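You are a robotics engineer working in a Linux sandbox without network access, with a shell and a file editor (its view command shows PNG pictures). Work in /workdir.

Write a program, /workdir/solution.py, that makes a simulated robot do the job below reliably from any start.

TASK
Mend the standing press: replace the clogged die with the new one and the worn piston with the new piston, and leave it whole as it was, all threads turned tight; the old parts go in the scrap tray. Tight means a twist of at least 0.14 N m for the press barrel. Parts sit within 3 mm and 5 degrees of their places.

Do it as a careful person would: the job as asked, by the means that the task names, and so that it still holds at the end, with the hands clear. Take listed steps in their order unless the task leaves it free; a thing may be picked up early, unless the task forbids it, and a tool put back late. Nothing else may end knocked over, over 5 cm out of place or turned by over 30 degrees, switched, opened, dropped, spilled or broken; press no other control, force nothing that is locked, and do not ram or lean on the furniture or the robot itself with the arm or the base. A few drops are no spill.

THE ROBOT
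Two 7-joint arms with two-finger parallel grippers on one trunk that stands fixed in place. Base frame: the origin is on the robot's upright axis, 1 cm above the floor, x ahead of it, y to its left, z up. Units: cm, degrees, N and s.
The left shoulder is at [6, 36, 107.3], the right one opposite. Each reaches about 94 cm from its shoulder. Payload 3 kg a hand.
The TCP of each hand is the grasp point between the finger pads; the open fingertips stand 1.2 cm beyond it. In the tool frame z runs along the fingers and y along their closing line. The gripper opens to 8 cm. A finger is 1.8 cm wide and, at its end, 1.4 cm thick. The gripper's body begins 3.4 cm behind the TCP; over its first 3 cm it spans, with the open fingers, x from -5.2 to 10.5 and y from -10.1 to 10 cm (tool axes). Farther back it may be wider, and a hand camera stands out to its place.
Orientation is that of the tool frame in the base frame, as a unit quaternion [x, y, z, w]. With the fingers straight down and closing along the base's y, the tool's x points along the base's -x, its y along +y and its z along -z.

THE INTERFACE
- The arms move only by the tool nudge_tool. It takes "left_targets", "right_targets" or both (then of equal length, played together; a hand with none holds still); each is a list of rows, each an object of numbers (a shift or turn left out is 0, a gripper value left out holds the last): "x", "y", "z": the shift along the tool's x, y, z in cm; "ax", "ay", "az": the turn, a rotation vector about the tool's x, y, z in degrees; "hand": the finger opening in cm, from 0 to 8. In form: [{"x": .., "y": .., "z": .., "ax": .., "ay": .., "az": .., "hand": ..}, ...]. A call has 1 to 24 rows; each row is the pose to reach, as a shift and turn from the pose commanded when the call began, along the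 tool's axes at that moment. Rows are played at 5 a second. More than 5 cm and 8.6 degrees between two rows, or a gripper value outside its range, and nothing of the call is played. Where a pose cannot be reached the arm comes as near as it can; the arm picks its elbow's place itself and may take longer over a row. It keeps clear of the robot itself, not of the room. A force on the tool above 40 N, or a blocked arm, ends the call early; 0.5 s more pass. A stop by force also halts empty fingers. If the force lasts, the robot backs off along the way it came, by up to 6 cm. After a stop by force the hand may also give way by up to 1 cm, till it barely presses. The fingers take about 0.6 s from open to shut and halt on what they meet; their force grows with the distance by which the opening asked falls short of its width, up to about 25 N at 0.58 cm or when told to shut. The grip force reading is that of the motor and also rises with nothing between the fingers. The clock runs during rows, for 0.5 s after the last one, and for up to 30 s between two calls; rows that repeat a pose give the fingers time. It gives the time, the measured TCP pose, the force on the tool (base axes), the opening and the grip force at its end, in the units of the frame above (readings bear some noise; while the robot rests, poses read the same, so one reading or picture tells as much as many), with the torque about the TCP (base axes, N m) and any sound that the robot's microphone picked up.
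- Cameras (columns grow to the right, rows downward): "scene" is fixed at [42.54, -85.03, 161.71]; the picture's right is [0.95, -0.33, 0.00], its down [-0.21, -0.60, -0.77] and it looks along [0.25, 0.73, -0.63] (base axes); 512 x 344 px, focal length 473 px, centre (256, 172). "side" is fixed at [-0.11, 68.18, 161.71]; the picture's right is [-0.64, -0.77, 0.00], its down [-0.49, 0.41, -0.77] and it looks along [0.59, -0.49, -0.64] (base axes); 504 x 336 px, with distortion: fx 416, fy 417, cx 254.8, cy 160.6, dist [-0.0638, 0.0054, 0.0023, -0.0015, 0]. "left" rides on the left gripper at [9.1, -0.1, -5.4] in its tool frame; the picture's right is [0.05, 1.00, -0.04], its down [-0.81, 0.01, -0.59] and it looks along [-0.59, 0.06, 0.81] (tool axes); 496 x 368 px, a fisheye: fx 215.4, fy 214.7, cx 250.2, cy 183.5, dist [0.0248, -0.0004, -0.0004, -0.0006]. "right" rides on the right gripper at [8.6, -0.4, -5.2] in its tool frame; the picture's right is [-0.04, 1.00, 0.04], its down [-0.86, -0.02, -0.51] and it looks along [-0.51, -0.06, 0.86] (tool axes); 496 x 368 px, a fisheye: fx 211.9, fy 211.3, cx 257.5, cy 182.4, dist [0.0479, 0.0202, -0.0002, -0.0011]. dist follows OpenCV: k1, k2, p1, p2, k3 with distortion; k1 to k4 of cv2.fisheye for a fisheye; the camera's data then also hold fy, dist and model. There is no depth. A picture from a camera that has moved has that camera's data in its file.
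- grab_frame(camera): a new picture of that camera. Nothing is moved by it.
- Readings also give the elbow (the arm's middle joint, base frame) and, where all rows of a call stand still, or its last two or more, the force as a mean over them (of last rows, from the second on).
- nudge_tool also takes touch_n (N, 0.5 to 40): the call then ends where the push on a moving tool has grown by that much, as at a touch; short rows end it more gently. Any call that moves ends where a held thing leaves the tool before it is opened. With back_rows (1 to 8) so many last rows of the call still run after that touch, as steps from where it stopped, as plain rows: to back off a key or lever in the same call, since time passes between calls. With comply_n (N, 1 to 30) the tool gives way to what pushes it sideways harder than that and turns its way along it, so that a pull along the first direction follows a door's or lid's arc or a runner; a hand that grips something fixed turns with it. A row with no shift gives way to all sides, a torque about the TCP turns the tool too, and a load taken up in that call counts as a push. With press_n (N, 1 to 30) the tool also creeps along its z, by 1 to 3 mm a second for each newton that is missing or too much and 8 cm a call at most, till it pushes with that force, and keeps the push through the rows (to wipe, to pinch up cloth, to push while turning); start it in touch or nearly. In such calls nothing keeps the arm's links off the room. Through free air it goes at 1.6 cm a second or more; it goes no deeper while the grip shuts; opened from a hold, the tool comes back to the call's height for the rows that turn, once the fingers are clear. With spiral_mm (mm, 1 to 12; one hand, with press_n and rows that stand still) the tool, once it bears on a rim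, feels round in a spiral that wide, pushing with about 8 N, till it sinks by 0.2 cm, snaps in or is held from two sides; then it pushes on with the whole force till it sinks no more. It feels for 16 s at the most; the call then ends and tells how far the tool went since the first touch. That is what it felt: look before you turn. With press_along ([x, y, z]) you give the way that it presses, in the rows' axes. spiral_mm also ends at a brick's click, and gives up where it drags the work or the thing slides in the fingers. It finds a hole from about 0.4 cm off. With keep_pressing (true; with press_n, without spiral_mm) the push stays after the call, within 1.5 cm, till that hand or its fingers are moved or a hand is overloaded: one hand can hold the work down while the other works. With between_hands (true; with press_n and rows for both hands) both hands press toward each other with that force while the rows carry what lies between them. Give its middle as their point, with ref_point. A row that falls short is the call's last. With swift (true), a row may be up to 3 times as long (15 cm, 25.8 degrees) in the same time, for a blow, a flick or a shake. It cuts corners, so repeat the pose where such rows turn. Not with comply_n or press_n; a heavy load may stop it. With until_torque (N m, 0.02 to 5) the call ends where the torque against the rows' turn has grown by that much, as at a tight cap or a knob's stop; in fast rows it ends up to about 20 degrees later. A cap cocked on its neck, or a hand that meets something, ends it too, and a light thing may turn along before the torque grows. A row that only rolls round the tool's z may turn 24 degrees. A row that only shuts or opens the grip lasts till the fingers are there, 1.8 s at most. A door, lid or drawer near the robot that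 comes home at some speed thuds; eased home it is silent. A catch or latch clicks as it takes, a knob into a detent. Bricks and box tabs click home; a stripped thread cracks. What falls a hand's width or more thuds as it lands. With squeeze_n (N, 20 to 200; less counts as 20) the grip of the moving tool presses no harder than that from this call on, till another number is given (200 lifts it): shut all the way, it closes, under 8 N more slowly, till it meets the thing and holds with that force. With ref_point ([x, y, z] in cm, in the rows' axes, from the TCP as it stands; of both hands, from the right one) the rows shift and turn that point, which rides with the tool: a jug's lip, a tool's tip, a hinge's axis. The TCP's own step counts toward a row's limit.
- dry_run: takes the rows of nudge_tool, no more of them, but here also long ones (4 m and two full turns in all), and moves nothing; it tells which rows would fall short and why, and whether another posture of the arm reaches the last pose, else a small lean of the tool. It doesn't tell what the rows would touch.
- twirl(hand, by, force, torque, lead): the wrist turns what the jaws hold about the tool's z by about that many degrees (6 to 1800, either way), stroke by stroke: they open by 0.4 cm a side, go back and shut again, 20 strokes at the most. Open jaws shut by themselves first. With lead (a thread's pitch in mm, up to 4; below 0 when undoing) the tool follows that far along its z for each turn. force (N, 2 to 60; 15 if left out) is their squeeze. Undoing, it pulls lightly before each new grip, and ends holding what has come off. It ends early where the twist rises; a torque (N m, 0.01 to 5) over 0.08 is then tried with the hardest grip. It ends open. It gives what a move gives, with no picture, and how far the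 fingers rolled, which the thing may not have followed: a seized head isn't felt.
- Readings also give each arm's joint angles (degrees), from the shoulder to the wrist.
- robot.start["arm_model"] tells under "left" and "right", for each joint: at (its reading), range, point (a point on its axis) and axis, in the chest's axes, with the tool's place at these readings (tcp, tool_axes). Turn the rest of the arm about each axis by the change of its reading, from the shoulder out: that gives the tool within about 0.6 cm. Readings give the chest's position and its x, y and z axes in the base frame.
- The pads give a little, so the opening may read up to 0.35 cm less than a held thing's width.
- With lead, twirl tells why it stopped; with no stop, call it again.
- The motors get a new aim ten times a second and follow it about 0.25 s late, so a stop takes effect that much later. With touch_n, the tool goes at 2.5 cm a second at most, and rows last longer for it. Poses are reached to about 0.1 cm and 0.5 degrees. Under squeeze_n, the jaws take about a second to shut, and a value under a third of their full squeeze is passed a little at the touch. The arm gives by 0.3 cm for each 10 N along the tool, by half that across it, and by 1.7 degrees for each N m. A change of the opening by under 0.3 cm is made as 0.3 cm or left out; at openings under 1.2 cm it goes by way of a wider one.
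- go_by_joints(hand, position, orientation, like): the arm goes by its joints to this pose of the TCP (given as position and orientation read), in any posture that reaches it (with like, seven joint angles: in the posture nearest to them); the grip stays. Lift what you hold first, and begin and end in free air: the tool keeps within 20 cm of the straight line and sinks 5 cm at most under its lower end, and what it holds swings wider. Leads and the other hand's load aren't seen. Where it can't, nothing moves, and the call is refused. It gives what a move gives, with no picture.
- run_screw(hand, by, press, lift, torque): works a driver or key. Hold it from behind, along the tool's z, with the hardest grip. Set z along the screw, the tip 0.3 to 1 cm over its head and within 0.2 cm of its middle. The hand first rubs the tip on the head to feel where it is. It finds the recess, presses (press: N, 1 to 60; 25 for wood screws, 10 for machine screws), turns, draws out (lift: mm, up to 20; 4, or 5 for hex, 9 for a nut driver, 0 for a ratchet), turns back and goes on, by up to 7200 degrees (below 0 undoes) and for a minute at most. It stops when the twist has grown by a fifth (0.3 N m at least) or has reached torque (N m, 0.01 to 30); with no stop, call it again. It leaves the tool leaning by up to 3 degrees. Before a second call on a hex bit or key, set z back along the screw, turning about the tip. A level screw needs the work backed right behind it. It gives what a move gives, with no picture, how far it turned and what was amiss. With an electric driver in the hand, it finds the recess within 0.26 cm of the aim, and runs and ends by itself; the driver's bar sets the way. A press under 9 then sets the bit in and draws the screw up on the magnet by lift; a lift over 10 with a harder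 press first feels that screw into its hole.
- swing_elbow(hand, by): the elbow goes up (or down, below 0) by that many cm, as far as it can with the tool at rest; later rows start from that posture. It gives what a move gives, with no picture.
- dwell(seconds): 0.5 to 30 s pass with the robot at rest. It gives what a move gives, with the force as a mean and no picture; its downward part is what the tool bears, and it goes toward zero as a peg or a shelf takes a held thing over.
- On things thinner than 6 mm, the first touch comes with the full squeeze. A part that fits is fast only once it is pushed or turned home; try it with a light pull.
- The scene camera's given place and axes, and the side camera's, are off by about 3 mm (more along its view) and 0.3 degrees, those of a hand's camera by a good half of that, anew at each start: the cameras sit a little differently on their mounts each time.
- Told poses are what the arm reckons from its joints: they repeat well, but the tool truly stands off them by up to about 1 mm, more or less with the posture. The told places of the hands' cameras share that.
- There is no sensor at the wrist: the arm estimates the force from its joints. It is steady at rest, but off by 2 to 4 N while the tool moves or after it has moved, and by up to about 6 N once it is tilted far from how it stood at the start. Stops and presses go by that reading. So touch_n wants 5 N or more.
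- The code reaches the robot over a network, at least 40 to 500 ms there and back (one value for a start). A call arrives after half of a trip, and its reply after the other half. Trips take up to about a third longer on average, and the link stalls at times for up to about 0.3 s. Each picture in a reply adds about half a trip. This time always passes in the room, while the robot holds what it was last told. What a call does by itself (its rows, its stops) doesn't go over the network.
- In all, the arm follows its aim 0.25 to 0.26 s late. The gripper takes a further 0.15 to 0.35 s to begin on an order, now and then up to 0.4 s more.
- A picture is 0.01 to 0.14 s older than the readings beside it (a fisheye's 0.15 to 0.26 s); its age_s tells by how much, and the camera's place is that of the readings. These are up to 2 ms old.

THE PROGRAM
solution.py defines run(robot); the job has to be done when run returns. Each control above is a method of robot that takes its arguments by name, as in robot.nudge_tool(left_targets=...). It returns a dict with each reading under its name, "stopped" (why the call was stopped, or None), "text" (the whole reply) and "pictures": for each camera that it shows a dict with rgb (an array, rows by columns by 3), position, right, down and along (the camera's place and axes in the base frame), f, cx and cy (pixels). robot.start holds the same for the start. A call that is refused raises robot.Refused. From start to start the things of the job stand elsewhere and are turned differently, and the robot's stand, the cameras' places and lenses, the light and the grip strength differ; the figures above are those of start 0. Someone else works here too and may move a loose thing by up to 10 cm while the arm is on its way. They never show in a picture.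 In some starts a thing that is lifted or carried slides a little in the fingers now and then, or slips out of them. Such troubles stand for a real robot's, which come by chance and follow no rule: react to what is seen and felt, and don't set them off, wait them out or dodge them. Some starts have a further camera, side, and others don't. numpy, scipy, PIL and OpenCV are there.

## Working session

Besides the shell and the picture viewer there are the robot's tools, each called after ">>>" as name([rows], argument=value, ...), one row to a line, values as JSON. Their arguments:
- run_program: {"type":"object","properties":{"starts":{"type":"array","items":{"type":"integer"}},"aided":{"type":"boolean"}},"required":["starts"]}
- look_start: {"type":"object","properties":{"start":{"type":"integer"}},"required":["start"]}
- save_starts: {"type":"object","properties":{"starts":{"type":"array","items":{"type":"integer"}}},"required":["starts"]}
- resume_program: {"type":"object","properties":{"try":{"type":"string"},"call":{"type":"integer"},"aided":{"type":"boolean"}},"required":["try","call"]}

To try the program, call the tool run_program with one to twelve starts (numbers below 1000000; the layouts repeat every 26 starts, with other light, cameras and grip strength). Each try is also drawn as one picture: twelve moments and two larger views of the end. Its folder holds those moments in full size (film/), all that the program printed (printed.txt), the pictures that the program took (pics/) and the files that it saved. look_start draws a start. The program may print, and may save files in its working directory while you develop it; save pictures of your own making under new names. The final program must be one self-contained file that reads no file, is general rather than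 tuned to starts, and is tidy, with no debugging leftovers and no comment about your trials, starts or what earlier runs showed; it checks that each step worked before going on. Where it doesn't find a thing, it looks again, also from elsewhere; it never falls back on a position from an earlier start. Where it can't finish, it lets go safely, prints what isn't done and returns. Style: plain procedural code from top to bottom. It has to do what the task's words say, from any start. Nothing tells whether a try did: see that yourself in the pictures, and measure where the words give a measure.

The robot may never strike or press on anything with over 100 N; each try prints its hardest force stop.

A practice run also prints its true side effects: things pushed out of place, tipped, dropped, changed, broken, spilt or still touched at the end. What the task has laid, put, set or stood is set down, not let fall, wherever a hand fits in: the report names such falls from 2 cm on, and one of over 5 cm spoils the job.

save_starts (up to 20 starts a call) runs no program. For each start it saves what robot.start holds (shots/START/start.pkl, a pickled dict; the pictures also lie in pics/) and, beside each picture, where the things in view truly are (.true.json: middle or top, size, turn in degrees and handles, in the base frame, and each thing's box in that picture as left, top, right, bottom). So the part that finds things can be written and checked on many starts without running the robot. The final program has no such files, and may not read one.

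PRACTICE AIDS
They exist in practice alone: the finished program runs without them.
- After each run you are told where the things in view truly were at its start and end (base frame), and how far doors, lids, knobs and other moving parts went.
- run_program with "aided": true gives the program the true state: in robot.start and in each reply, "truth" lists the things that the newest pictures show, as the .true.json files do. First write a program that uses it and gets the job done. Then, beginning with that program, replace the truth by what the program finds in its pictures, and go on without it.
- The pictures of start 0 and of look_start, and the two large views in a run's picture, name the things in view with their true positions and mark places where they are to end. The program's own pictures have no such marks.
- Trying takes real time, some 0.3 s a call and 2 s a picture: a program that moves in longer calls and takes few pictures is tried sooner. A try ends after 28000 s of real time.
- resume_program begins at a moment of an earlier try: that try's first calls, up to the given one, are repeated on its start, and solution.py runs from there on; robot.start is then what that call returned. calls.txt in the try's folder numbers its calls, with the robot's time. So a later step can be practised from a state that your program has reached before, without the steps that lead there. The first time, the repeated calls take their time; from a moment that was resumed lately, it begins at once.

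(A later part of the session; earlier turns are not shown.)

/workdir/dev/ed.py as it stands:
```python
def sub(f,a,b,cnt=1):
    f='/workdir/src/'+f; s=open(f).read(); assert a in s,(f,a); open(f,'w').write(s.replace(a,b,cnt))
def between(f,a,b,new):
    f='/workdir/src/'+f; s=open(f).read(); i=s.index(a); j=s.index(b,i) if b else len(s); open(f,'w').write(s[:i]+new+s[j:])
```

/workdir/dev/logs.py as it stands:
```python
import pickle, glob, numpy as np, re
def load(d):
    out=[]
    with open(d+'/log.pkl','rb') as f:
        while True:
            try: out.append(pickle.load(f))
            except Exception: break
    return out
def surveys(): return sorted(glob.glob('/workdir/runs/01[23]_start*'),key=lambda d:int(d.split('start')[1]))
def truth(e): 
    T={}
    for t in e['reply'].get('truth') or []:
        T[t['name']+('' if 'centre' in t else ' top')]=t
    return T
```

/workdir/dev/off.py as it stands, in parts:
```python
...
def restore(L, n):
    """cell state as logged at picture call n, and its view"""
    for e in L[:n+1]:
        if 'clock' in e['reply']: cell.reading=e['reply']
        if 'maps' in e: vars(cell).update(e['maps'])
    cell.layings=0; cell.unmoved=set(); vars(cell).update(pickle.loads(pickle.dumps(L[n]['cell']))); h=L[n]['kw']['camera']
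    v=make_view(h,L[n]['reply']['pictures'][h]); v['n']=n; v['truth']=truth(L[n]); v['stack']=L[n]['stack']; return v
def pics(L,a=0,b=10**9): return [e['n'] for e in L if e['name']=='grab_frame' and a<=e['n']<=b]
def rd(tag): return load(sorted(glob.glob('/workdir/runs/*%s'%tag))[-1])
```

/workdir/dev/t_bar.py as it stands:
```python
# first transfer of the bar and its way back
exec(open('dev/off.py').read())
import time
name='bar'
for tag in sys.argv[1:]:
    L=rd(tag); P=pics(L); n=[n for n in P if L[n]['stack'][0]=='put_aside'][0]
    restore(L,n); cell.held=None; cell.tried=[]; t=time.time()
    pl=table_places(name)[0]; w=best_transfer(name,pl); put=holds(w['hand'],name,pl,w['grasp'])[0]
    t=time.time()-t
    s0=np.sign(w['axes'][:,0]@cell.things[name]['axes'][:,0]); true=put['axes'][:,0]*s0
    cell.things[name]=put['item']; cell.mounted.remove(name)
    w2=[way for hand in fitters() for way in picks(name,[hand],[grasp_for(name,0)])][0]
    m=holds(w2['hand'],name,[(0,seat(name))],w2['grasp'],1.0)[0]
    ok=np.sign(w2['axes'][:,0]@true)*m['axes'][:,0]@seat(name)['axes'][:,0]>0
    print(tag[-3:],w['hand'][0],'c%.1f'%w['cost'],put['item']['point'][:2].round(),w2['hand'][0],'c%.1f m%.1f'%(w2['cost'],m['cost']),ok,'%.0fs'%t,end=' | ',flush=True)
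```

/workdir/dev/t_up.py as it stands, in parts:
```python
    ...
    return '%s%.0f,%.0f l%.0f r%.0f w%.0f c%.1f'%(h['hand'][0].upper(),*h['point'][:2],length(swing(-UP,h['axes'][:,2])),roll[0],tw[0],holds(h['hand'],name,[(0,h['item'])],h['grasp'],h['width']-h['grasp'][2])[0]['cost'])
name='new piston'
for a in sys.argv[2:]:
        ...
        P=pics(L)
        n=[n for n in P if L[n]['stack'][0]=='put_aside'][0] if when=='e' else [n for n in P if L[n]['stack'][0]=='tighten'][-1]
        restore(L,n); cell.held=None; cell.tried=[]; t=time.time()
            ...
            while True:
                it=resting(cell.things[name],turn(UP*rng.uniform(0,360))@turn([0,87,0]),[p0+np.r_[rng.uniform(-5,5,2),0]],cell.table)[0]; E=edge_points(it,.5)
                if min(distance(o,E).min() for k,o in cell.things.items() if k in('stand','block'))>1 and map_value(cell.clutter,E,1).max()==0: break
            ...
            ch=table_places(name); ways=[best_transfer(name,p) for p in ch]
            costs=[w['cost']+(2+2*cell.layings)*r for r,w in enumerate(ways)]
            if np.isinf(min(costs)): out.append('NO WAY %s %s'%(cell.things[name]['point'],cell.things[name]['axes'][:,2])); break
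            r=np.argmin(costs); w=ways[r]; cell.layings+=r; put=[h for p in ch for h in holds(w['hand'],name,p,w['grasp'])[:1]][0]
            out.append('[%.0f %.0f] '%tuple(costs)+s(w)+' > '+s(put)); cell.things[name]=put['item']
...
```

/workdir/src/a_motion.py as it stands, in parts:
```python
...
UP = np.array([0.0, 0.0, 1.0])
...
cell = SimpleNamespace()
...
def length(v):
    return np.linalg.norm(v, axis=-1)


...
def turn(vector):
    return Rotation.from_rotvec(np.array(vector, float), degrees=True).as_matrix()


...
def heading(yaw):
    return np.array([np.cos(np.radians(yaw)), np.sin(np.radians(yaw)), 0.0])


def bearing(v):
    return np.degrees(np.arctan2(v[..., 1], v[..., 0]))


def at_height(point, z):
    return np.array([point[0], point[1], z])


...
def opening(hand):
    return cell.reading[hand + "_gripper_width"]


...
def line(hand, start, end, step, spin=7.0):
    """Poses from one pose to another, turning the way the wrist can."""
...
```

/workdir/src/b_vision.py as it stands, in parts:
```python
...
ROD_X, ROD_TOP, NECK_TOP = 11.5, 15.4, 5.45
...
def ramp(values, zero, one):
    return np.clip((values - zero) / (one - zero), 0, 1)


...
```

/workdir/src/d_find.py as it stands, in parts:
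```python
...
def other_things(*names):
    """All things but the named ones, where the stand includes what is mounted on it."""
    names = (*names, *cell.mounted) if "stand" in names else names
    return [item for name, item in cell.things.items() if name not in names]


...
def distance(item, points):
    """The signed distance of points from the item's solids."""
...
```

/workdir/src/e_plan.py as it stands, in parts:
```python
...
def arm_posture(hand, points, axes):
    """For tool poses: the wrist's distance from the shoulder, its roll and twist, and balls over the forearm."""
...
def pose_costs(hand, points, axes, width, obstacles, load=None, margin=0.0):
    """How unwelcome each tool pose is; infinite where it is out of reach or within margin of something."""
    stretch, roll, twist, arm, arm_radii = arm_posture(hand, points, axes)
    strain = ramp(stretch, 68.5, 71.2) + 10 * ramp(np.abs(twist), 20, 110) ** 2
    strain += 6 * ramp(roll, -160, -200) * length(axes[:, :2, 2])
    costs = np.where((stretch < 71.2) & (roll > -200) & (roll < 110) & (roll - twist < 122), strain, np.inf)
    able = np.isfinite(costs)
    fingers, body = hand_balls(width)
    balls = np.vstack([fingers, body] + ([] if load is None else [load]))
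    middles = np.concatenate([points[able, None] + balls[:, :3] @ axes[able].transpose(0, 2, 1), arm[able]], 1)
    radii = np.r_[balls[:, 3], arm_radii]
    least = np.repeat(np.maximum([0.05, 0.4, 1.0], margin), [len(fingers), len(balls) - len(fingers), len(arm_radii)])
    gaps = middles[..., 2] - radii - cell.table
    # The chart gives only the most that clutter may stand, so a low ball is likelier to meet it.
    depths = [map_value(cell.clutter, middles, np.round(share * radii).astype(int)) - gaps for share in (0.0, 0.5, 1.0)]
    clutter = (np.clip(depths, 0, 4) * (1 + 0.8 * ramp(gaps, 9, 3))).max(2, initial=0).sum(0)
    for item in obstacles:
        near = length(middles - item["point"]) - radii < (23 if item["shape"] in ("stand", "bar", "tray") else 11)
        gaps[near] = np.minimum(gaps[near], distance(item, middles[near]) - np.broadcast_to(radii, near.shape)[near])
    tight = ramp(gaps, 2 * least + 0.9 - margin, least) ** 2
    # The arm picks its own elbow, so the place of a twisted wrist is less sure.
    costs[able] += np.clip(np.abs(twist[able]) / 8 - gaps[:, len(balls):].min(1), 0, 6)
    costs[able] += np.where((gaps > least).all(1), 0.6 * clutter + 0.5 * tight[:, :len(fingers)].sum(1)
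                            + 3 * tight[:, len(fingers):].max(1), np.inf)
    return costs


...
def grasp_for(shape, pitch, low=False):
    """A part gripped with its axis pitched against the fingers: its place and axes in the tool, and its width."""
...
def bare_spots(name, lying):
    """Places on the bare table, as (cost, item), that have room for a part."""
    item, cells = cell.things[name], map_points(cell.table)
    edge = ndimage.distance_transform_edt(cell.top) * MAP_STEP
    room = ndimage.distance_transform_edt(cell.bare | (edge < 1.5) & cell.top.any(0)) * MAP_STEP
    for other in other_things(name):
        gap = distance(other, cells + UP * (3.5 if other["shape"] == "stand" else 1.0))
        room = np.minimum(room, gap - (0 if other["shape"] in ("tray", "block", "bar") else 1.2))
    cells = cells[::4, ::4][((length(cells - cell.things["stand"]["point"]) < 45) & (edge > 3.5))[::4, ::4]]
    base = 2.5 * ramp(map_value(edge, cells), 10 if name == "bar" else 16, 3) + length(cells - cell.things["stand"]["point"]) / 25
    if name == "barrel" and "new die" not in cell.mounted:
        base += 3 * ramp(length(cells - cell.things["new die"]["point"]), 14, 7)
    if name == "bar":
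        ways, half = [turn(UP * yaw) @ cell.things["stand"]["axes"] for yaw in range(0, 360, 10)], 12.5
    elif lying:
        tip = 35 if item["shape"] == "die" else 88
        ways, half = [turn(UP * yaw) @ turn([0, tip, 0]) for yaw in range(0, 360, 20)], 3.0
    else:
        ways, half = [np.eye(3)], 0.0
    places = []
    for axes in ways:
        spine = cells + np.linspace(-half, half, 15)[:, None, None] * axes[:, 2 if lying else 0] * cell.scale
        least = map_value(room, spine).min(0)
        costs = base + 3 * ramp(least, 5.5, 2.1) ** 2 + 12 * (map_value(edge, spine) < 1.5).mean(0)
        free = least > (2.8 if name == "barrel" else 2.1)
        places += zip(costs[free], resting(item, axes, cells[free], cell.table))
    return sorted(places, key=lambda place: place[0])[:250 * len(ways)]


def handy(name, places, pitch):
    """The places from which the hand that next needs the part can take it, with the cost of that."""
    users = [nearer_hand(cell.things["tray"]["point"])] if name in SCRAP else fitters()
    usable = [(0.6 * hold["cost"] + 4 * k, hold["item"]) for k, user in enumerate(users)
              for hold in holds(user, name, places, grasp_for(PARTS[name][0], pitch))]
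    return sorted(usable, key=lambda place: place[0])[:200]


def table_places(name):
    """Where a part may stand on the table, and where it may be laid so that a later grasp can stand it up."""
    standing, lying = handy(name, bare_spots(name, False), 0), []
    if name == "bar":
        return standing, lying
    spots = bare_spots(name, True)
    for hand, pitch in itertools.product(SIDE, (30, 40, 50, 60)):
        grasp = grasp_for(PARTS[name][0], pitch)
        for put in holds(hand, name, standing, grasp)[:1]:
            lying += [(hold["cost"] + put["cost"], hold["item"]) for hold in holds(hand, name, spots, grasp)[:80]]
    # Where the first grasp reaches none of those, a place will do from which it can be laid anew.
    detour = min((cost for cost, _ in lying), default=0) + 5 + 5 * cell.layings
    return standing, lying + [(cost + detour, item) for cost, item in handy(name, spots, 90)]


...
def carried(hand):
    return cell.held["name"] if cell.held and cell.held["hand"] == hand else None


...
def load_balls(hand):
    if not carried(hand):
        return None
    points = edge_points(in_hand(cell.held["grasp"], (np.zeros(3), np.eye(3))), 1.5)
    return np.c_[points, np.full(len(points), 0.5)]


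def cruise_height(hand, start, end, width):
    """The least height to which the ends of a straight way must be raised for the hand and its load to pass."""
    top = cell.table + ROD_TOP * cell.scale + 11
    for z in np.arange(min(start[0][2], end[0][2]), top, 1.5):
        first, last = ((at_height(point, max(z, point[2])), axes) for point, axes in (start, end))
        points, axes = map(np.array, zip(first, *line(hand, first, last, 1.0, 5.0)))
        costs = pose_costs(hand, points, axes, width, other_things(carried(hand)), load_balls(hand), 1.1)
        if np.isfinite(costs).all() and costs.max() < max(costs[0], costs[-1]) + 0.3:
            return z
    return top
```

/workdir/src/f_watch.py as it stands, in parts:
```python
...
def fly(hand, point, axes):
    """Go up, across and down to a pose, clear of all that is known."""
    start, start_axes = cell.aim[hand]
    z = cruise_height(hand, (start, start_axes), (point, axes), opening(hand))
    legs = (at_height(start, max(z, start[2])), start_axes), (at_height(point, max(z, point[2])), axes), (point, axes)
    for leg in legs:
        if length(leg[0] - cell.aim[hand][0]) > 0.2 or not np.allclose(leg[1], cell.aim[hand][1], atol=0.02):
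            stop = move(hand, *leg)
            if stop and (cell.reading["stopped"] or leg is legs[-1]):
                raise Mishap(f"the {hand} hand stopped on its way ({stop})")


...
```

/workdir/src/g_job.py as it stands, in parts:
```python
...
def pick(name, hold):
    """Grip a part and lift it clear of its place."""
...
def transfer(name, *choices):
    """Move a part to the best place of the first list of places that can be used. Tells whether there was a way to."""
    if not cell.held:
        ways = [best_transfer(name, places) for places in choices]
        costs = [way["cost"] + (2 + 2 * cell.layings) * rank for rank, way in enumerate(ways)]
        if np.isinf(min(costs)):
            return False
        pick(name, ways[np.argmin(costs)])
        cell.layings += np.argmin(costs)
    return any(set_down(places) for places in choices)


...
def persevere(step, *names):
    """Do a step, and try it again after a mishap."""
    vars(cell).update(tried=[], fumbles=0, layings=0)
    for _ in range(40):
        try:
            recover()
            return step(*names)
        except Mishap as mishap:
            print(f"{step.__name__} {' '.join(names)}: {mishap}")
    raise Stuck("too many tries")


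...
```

```bash
cd /workdir && python - <<'E'
exec(open('/workdir/dev/ed.py').read())
s=open('/workdir/src/e_plan.py').read()
s+='''

def low_entry(hand, point, axes):
    """A place beside the tray from which the hand can carry its load low to a pose over the tray, or None."""
    tray, start, load = cell.things["tray"], cell.aim[hand][0], axes @ cell.held["grasp"][0]
    entries = [point + far * heading(yaw) for far in (6, 9, 12, 15) for yaw in range(0, 360, 15)]
    for entry in sorted(entries, key=lambda entry: length(entry - start) + length(point - entry)):
        shadow = np.linspace(at_height(start, cell.table), at_height(entry + load, cell.table), 20)
        if distance(tray, shadow).min() > 2.5 and free_way(hand, (entry, axes), (point, axes)):
            return entry
'''
open('/workdir/src/e_plan.py','w').write(s)
between('e_plan.py','def cruise_height','def low_entry','''def free_way(hand, start, end):
    """Whether the hand and its load pass straight from one pose to another, with room to spare."""
    points, axes = map(np.array, zip(start, *line(hand, start, end, 1.0, 5.0)))
    costs = pose_costs(hand, points, axes, opening(hand), other_things(carried(hand)), load_balls(hand), 1.1)
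    return np.isfinite(costs).all() and costs.max() < max(costs[0], costs[-1]) + 0.3


def cruise_height(hand, start, end):
    """The least height to which the ends of a straight way must be raised for it to be free."""
    top = cell.table + ROD_TOP * cell.scale + 11
    for z in np.arange(min(start[0][2], end[0][2]), top, 1.5):
        if free_way(hand, *((at_height(point, max(z, point[2])), axes) for point, axes in (start, end))):
            return z
    return top


''')
sub('f_watch.py','(point, axes), opening(hand))','(point, axes))')
E
cat > dev/t_gate.py <<'E'
exec(open('dev/off.py').read())
import time
for tag in sys.argv[1:]:
    L=rd(tag); P=pics(L); out=tag[-3:]
    for n in [n for n in P if L[n]['stack'][0]=='scrap' and 'note_grasp' in L[n]['stack']]:
        m=[k for k in P if k>n][0]
        if 'put_aside' in L[m]['stack'] or 'set_down' not in L[m]['stack']: continue
        restore(L,m); hand=cell.held['hand']; p,A=cell.aim[hand]; p=p+UP*0.4
        restore(L,n); cell.aim[hand]=(cell.aim[hand][0]+UP*3,cell.aim[hand][1])
        e=low_entry(hand,p,A)
        c=lambda q:pose_costs(hand,q[None],A[None],opening(hand),other_things(carried(hand)),load_balls(hand),1.1)[0]
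        out+=' %s%s c%.1f '%(cell.held['name'][0],hand[0],c(p))+('none' if e is None else '%s c%.1f'%((e-p)[:2].round().astype(int),c(e)))
    print(out,end=' | ',flush=True)
E
timeout 570 python dev/t_gate.py $(cd runs; ls -d 029_start* | grep -v 266 ) > /tmp/a.txt 2>&1 & timeout 570 python dev/t_gate.py $(cd /workdir/runs; ls -d 028_start* 026_start25[14] 026_start262) ; wait; echo; cat /tmp/a.txt
```

```text
Traceback (most recent call last):
  File "/workdir/dev/t_gate.py", line 10, in <module>
    e=low_entry(hand,p,A)
  File "/workdir/src/e_plan.py", line 343, in low_entry
    tray, start, load = cell.things["tray"], cell.aim[hand][0], axes @ cell.held["grasp"][0]
                                                                       ~~~~~~~~~^^^^^^^^^
TypeError: 'NoneType' object is not subscriptableTraceback (most recent call last):
  File "/workdir/dev/t_gate.py", line 10, in <module>
    e=low_entry(hand,p,A)
  File "/workdir/src/e_plan.py", line 343, in low_entry
    tray, start, load = cell.things["tray"], cell.aim[hand][0], axes @ cell.held["grasp"][0]
                                                                       ~~~~~~~~~^^^^^^^^^
TypeError: 'NoneType' object is not subscriptable
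```

```bash
cd /workdir && sed -i 's/restore(L,n); cell.aim\[hand\]=(/held=cell.held; restore(L,n); cell.held=held; cell.aim[hand]=(/; s/+UP\*3,cell.aim/+UP*(7.5 if "piston" in held["name"] else 3),cell.aim/' dev/t_gate.py; timeout 570 python dev/t_gate.py $(cd runs; ls -d 029_start* | grep -v 266 ) > /tmp/a.txt 2>&1 & timeout 570 python dev/t_gate.py $(cd /workdir/runs; ls -d 028_start* 026_start25[14] 026_start262) ; wait; echo; cat /tmp/a.txt
```

```text
251 wr c0.4 none cr c0.6 [-6 -6] c7.2 | 254 wl c0.0 none cr c0.8 [-11 -11] c11.6 | 262 wr c0.0 [-11 -11] c11.6 cr c0.0 [-4 14] c0.8 | 249 wr c0.0 [-8 -4] c2.4 cr c0.0 none | 250 wr c0.0 [-12  -3] c4.8 cr c0.0 [ 0 12] c1.0 | 252 wr c0.0 [-14  -4] c2.4 cr c0.0 [-8 -8] c7.2 | 253 wr c0.0 [11 11] c0.7 cr c0.0 [ 4 14] c2.1 | 255 wl c0.2 none cr c0.0 none | 256 wr c0.0 [-8 -8] c1.8 cr c0.1 [-14  -4] c2.6 | 257 wl c0.0 [ -8 -13] c1.1 cr c0.1 none | 258 wr c0.0 [ 6 10] c0.7 cr c0.2 none | 259 wl c0.0 none cl c0.8 none | 260 wr c0.0 [2 9] c0.6 cr c0.1 none | 261 wr c0.0 [10  6] c0.9 cr c0.1 [13  8] c1.0 | 263 wr c0.0 [-8 -4] c2.4 cr c0.0 none | 
265 wr c0.0 [-3 12] c2.7 cr c0.0 [-9 -2] c4.8 | 267 wr c0.0 none cr c0.1 [11 11] c1.0 | 268 wr c0.0 none cl c0.0 [-8 -5] c7.3 | 269 wr c0.0 [-12  -3] c2.1 cr c0.2 [8 8] c2.8 | 270 wl c1.1 [0 9] c0.0 cl c0.4 [-12  -3] c2.5 | 271 wr c0.5 [-10  -6] c9.9 cr c0.7 [ -3 -12] c9.9 | 272 wr c0.0 none cr c0.2 [8 8] c0.9 | 273 wr c0.0 [-8  8] c1.1 cr c0.0 [-8 -4] c7.2 | 274 wr c0.0 [-3 12] c2.3 cr c0.3 none | 275 wr c0.0 [11 11] c0.9 cr c0.0 none | 290 wr c0.0 [ 0 12] c1.3 cr c0.1 none | 
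```

```bash
cd /workdir && python - <<'E'
exec(open('/workdir/dev/ed.py').read())
between('e_plan.py','def free_way','','''def cruise_height(hand, start, end):
    """The least height to which the ends of a straight way must be raised for the hand and its load to pass."""
    top = cell.table + ROD_TOP * cell.scale + 11
    for z in np.arange(min(start[0][2], end[0][2]), top, 1.5):
        first, last = ((at_height(point, max(z, point[2])), axes) for point, axes in (start, end))
        points, axes = map(np.array, zip(first, *line(hand, first, last, 1.0, 5.0)))
        costs = pose_costs(hand, points, axes, opening(hand), other_things(carried(hand)), load_balls(hand), 1.1)
        if np.isfinite(costs).all() and costs.max() < max(costs[0], costs[-1]) + 0.3:
            return z
    return top
''')
sub('e_plan.py','''        tip = 35 if item["shape"] == "die" else 88
''','''        tip = {"die": 35, "piston": 88, "barrel": 97}[item["shape"]]
''')
sub('e_plan.py','''    detour = min((cost for cost, _ in lying), default=0) + 5 + 5 * cell.layings
    return standing, lying + [(cost + detour, item) for cost, item in handy(name, spots, 90)]
''','''    detour = min((cost for cost, _ in lying), default=0) + 5 + 5 * len(cell.layings)
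    lying += [(cost + detour, item) for cost, item in handy(name, spots, 90)]
    # Laying it as it has lain before leads nowhere.
    for old in (cell.things[name], *cell.layings):
        lying = [(cost + 6 * (length(item["point"] - old["point"]) < 4 and item["axes"][:, 2] @ old["axes"][:, 2] > 0.9), item)
                 for cost, item in lying]
    return standing, lying
''')
sub('g_job.py','(2 + 2 * cell.layings)','(2 + 2 * len(cell.layings))')
sub('g_job.py','''        pick(name, ways[np.argmin(costs)])
        cell.layings += np.argmin(costs)
''','''        old = cell.things[name]
        pick(name, ways[np.argmin(costs)])
        cell.layings += [old] * np.argmin(costs)
''')
sub('g_job.py','layings=0','layings=[]')
E
grep -n layings dev/*.py; sed -i 's/(2+2\*cell.layings)/(2+2*len(cell.layings))/; s/cell.layings+=r;/cell.layings+=[cell.things[name]]*r;/; s/cell.tried=\[\];/cell.tried=[]; cell.layings=[];/' dev/t_up.py dev/t_bar.py
python - <<'E'
exec(open('dev/off.py').read())
for tag,n in (('029_start266',403),('028_start257',321),('028_start257',412),('028_start256',587)):
    L=rd(tag); e=L[n]; (k,rows),=e['kw'].items(); h=k.split('_')[0]
    r=[x['reply'] for x in L[:n] if h+'_position' in x['reply']][-1]; p=np.array(r[h+'_position']); A=Rotation.from_quat(r[h+'_orientation']).as_matrix()
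    P=np.array([p+A@[row[c] for c in 'xyz'] for row in rows]); X=np.array([A@turn([row['a'+c] for c in 'xyz']) for row in rows])
    st,roll,tw,_,_=arm_posture(h,P,X)
    print(tag,h,r[h+'_joint angles'],P[-1].round(),X[-1][:,2].round(2),'\n  roll',roll.round().astype(int),'tw',tw.round().astype(int))
E
```

```text
dev/off.py:52:    cell.layings=0; cell.unmoved=set(); vars(cell).update(pickle.loads(pickle.dumps(L[n]['cell']))); h=L[n]['kw']['camera']
dev/t_up.py:23:            costs=[w['cost']+(2+2*cell.layings)*r for r,w in enumerate(ways)]
dev/t_up.py:25:            r=np.argmin(costs); w=ways[r]; cell.layings+=r; put=[h for p in ch for h in holds(w['hand'],name,p,w['grasp'])[:1]][0]
029_start266 left [36.8, 32.2, -9.5, 111.3, 8.5, 37.3, 81.7] [ 59. -16.  80.] [ 0.58  0.48 -0.66] 
  roll [ 77  67  57  47  35  22   8  -7 -23 -39 -57] tw [ 6 13 19 25 30 34 37 38 39 39 39]Traceback (most recent call last):
  File "<stdin>", line 4, in <module>
IndexError: list index out of range
```

```bash
cd /workdir && sed -i "s/^name='new piston'/import os; name=os.environ.get('N','new piston')/; s/turn(\[0,87,0\])/turn([0,97 if name=='barrel' else 87,0])/; s/=='tighten'\]\[-1\]/=='tighten'][0 if name=='barrel' else -1]/" dev/t_up.py && N=barrel timeout 570 python dev/t_up.py l 029_start266 029_start26{5,6,7,8,9}:1 029_start27{0,1,2,3,4,5}:1 > /tmp/a.txt 2>&1 & cd /workdir; sleep 1; N=barrel timeout 570 python dev/t_up.py l 028_start2{49,50,52,53,55,56,57,58,59,60,61,63}:1 2>&1 | cut -c1-250; wait; cut -c1-250 /tmp/a.txt
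```

```text
249 2 [11 20] L55,-16 l57 r-49 w45 c6.7 > L66,24 l40 r-160 w-11 c2.5 19s
250 2 [10 18] L59,-18 l57 r-57 w37 c7.1 > L72,14 l40 r-131 w-29 c1.9 16s
252 2 [7 15] L61,31 l47 r14 w-11 c2.0 > L74,16 l50 r-131 w-27 c4.9 19s
253 2 [11 19] L55,-13 l48 r-63 w55 c5.9 > L72,-2 l50 r-120 w-30 c3.8 16s
255 2 [7 16] L62,33 l47 r-26 w30 c2.2 > L84,31 l50 r-117 w-41 c4.4 16s
256 2 [9 18] R63,21 l47 r-70 w45 c4.1 > R72,20 l50 r13 w12 c2.6 13s
257 2 [5 19] L58,-11 l47 r-47 w30 c2.2 > L70,14 l50 r-135 w-33 c2.7 16s
258 2 [9 17] R53,27 l47 r-65 w41 c3.5 > R62,34 l50 r-47 w-38 c3.2 19s
259 2 [10 18] L84,47 l47 r66 w-46 c4.7 > L80,49 l50 r-123 w-33 c3.5 15s
260 2 [13 21] R55,32 l47 r-79 w47 c5.0 > R60,34 l50 r-54 w-47 c4.1 17s
261 4 [inf 30] L65,-17 l31 r-4 w30 c5.4 > L80,26 l7 r-66 w6 c0.4 | [inf 31] L81,21 l3 r108 w-3 c0.4 > L79,25 l3 r27 w-1 c0.4 | [inf 33] L79,25 l7 r33 w5 c0.4 > L59,-28 l21 r37 w-12 c3.2 | [17 27] L58,-28 l47 r-76 w53 c4.9 > L61,-28 l50 r101 w52 c5.7 
263 2 [9 19] L60,-12 l47 r-53 w45 c3.4 > L70,16 l50 r-136 w-33 c5.0 14s
266 1 [8 15] L59,-16 l49 r-56 w40 c3.1 > L68,14 l50 r-137 w-36 c4.5 10s
265 2 [9 18] R61,-31 l57 r14 w-11 c5.4 > R76,2 l40 r-107 w-35 c2.5 20s
266 1 [10 14] L58,-13 l47 r-52 w57 c5.0 > L68,14 l50 r-137 w-36 c4.5 9s
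267 2 [11 17] R59,25 l47 r-70 w40 c4.2 > R72,-6 l50 r-128 w-32 c4.8 18s
268 2 [10 19] R57,16 l57 r-51 w44 c6.6 > R58,32 l40 r-32 w-24 c1.7 17s
269 2 [11 30] L50,-27 l57 r-57 w48 c6.7 > L70,18 l40 r-143 w-18 c2.1 13s
270 2 [10 18] R55,27 l47 r-68 w40 c4.0 > R56,38 l50 r-31 w-27 c3.5 15s
271 2 [8 15] L83,26 l47 r64 w-44 c3.7 > L80,23 l50 r-122 w-33 c3.4 15s
272 2 [9 16] R57,23 l47 r-63 w47 c3.6 > R63,22 l50 r109 w44 c4.5 18s
273 2 [8 18] L59,-16 l47 r-57 w39 c2.7 > L74,6 l50 r-124 w-27 c4.1 17s
274 2 [7 14] L79,35 l47 r-52 w27 c3.1 > L72,18 l50 r-134 w-29 c3.7 22s
275 2 [11 20] L55,-16 l57 r-49 w45 c6.7 > L66,24 l40 r-160 w-11 c2.4 19s
```

```bash
cd /workdir && grep -h "bar" runs/029_start290/out.txt | grep -v refit | cut -c1-100; python - <<'E'
exec(open('dev/off.py').read())
L=rd('029_start290'); last=None
for n in pics(L):
    c=L[n]['cell']
    if 'bar' in c['things']:
        y=round(float(bearing(c['things']['bar']['axes'][:,0])))
        if last is None or abs(y-last)>3 or (c['held'] and c['held']['name']=='bar'): h=L[n]['kw']['camera']; print(n,L[n]['stack'][:5],y,'stand',round(float(bearing(c['things']['stand']['axes'][:,0]))),h,'toolx',round(float(bearing(c['aim'][h][1][:,0]))))
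        last=y
E
```

```text
74 == put_aside bar t152
74 == pick bar left lean0 c3.7 t152
125 == unscrew barrel t248
235 == put_aside barrel t412
341 == tighten barrel t585
341 == install barrel t585
341 == pick barrel left lean0 c0.0 t585
353 == mate barrel t603
560 == install bar t947
560 == pick bar left lean0 c7.9 t947
572 == mate bar t965
594 == inspect bar t1009
594 == install bar t1009
10 ['survey', 'look_from', 'look'] 84 stand 84 left toolx 160
87 ['put_aside', 'transfer', 'set_down', 'look'] 84 stand 84 left toolx 54
95 ['put_aside', 'transfer', 'set_down', 'look'] 54 stand 84 left toolx 54
576 ['install', 'mate', 'look'] 54 stand 84 left toolx 84
597 ['inspect', 'views_round', 'look'] 84 stand 84 left toolx -135
```

```bash
cd /workdir && python - <<'E'
exec(open('dev/off.py').read())
L=rd('029_start290'); n=[n for n in pics(L) if n>560][0]; restore(L,n); cell.tried=[]
it=cell.things['bar']; g=grasp_for('bar',0); A=it['axes']@turn(UP*180)@g[1].T; p=it['point']-A@g[0]
print(p,[ (arm_posture('left',(p+z*UP)[None],A[None])[0].round(2),pose_costs('left',(p+z*UP)[None],A[None],4.1,other_things('bar'))) for z in (0,2,8)])
exec(open('/workdir/dev/ed.py').read())
sub('e_plan.py','strain = ramp(stretch, 68.5, 71.2) + ','strain = ramp(stretch, 68.5, 71.2) + 2 * ramp(stretch, 70.8, 71.2) + ')
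E
timeout 500 python dev/t_bar.py $(cd runs; ls -d 029_start*)
```

```text
[ 65.93 -11.35  74.9 ] [(array([68.58]), array([inf])), (array([68.27]), array([inf])), (array([67.68]), array([0.]))]
265 l c5.8 [62. 12.] l c1.6 m0.1 True 1s | 266 l c3.5 [60. 28.] l c1.5 m0.1 True 1s | 267 l c6.2 [82. 10.] l c2.9 m0.1 True 1s | 268 l c3.3 [80. 34.] l c1.7 m0.1 True 1s | 269 l c6.3 [64. 18.] l c1.3 m0.1 True 1s | 270 l c3.6 [84. 24.] l c1.5 m0.1 True 1s | 271 l c5.1 [62. 28.] l c1.4 m0.1 True 1s | 272 l c3.1 [82. 18.] l c1.5 m0.1 True 1s | 273 l c5.3 [74. -8.] l c2.2 m0.1 True 1s | 274 l c2.8 [80. 18.] l c1.4 m0.1 True 1s | 275 l c4.2 [80.  8.] l c1.6 m0.1 True 1s | 290 l c3.7 [ 64. -14.] l c1.6 m0.1 True 1s | 
```

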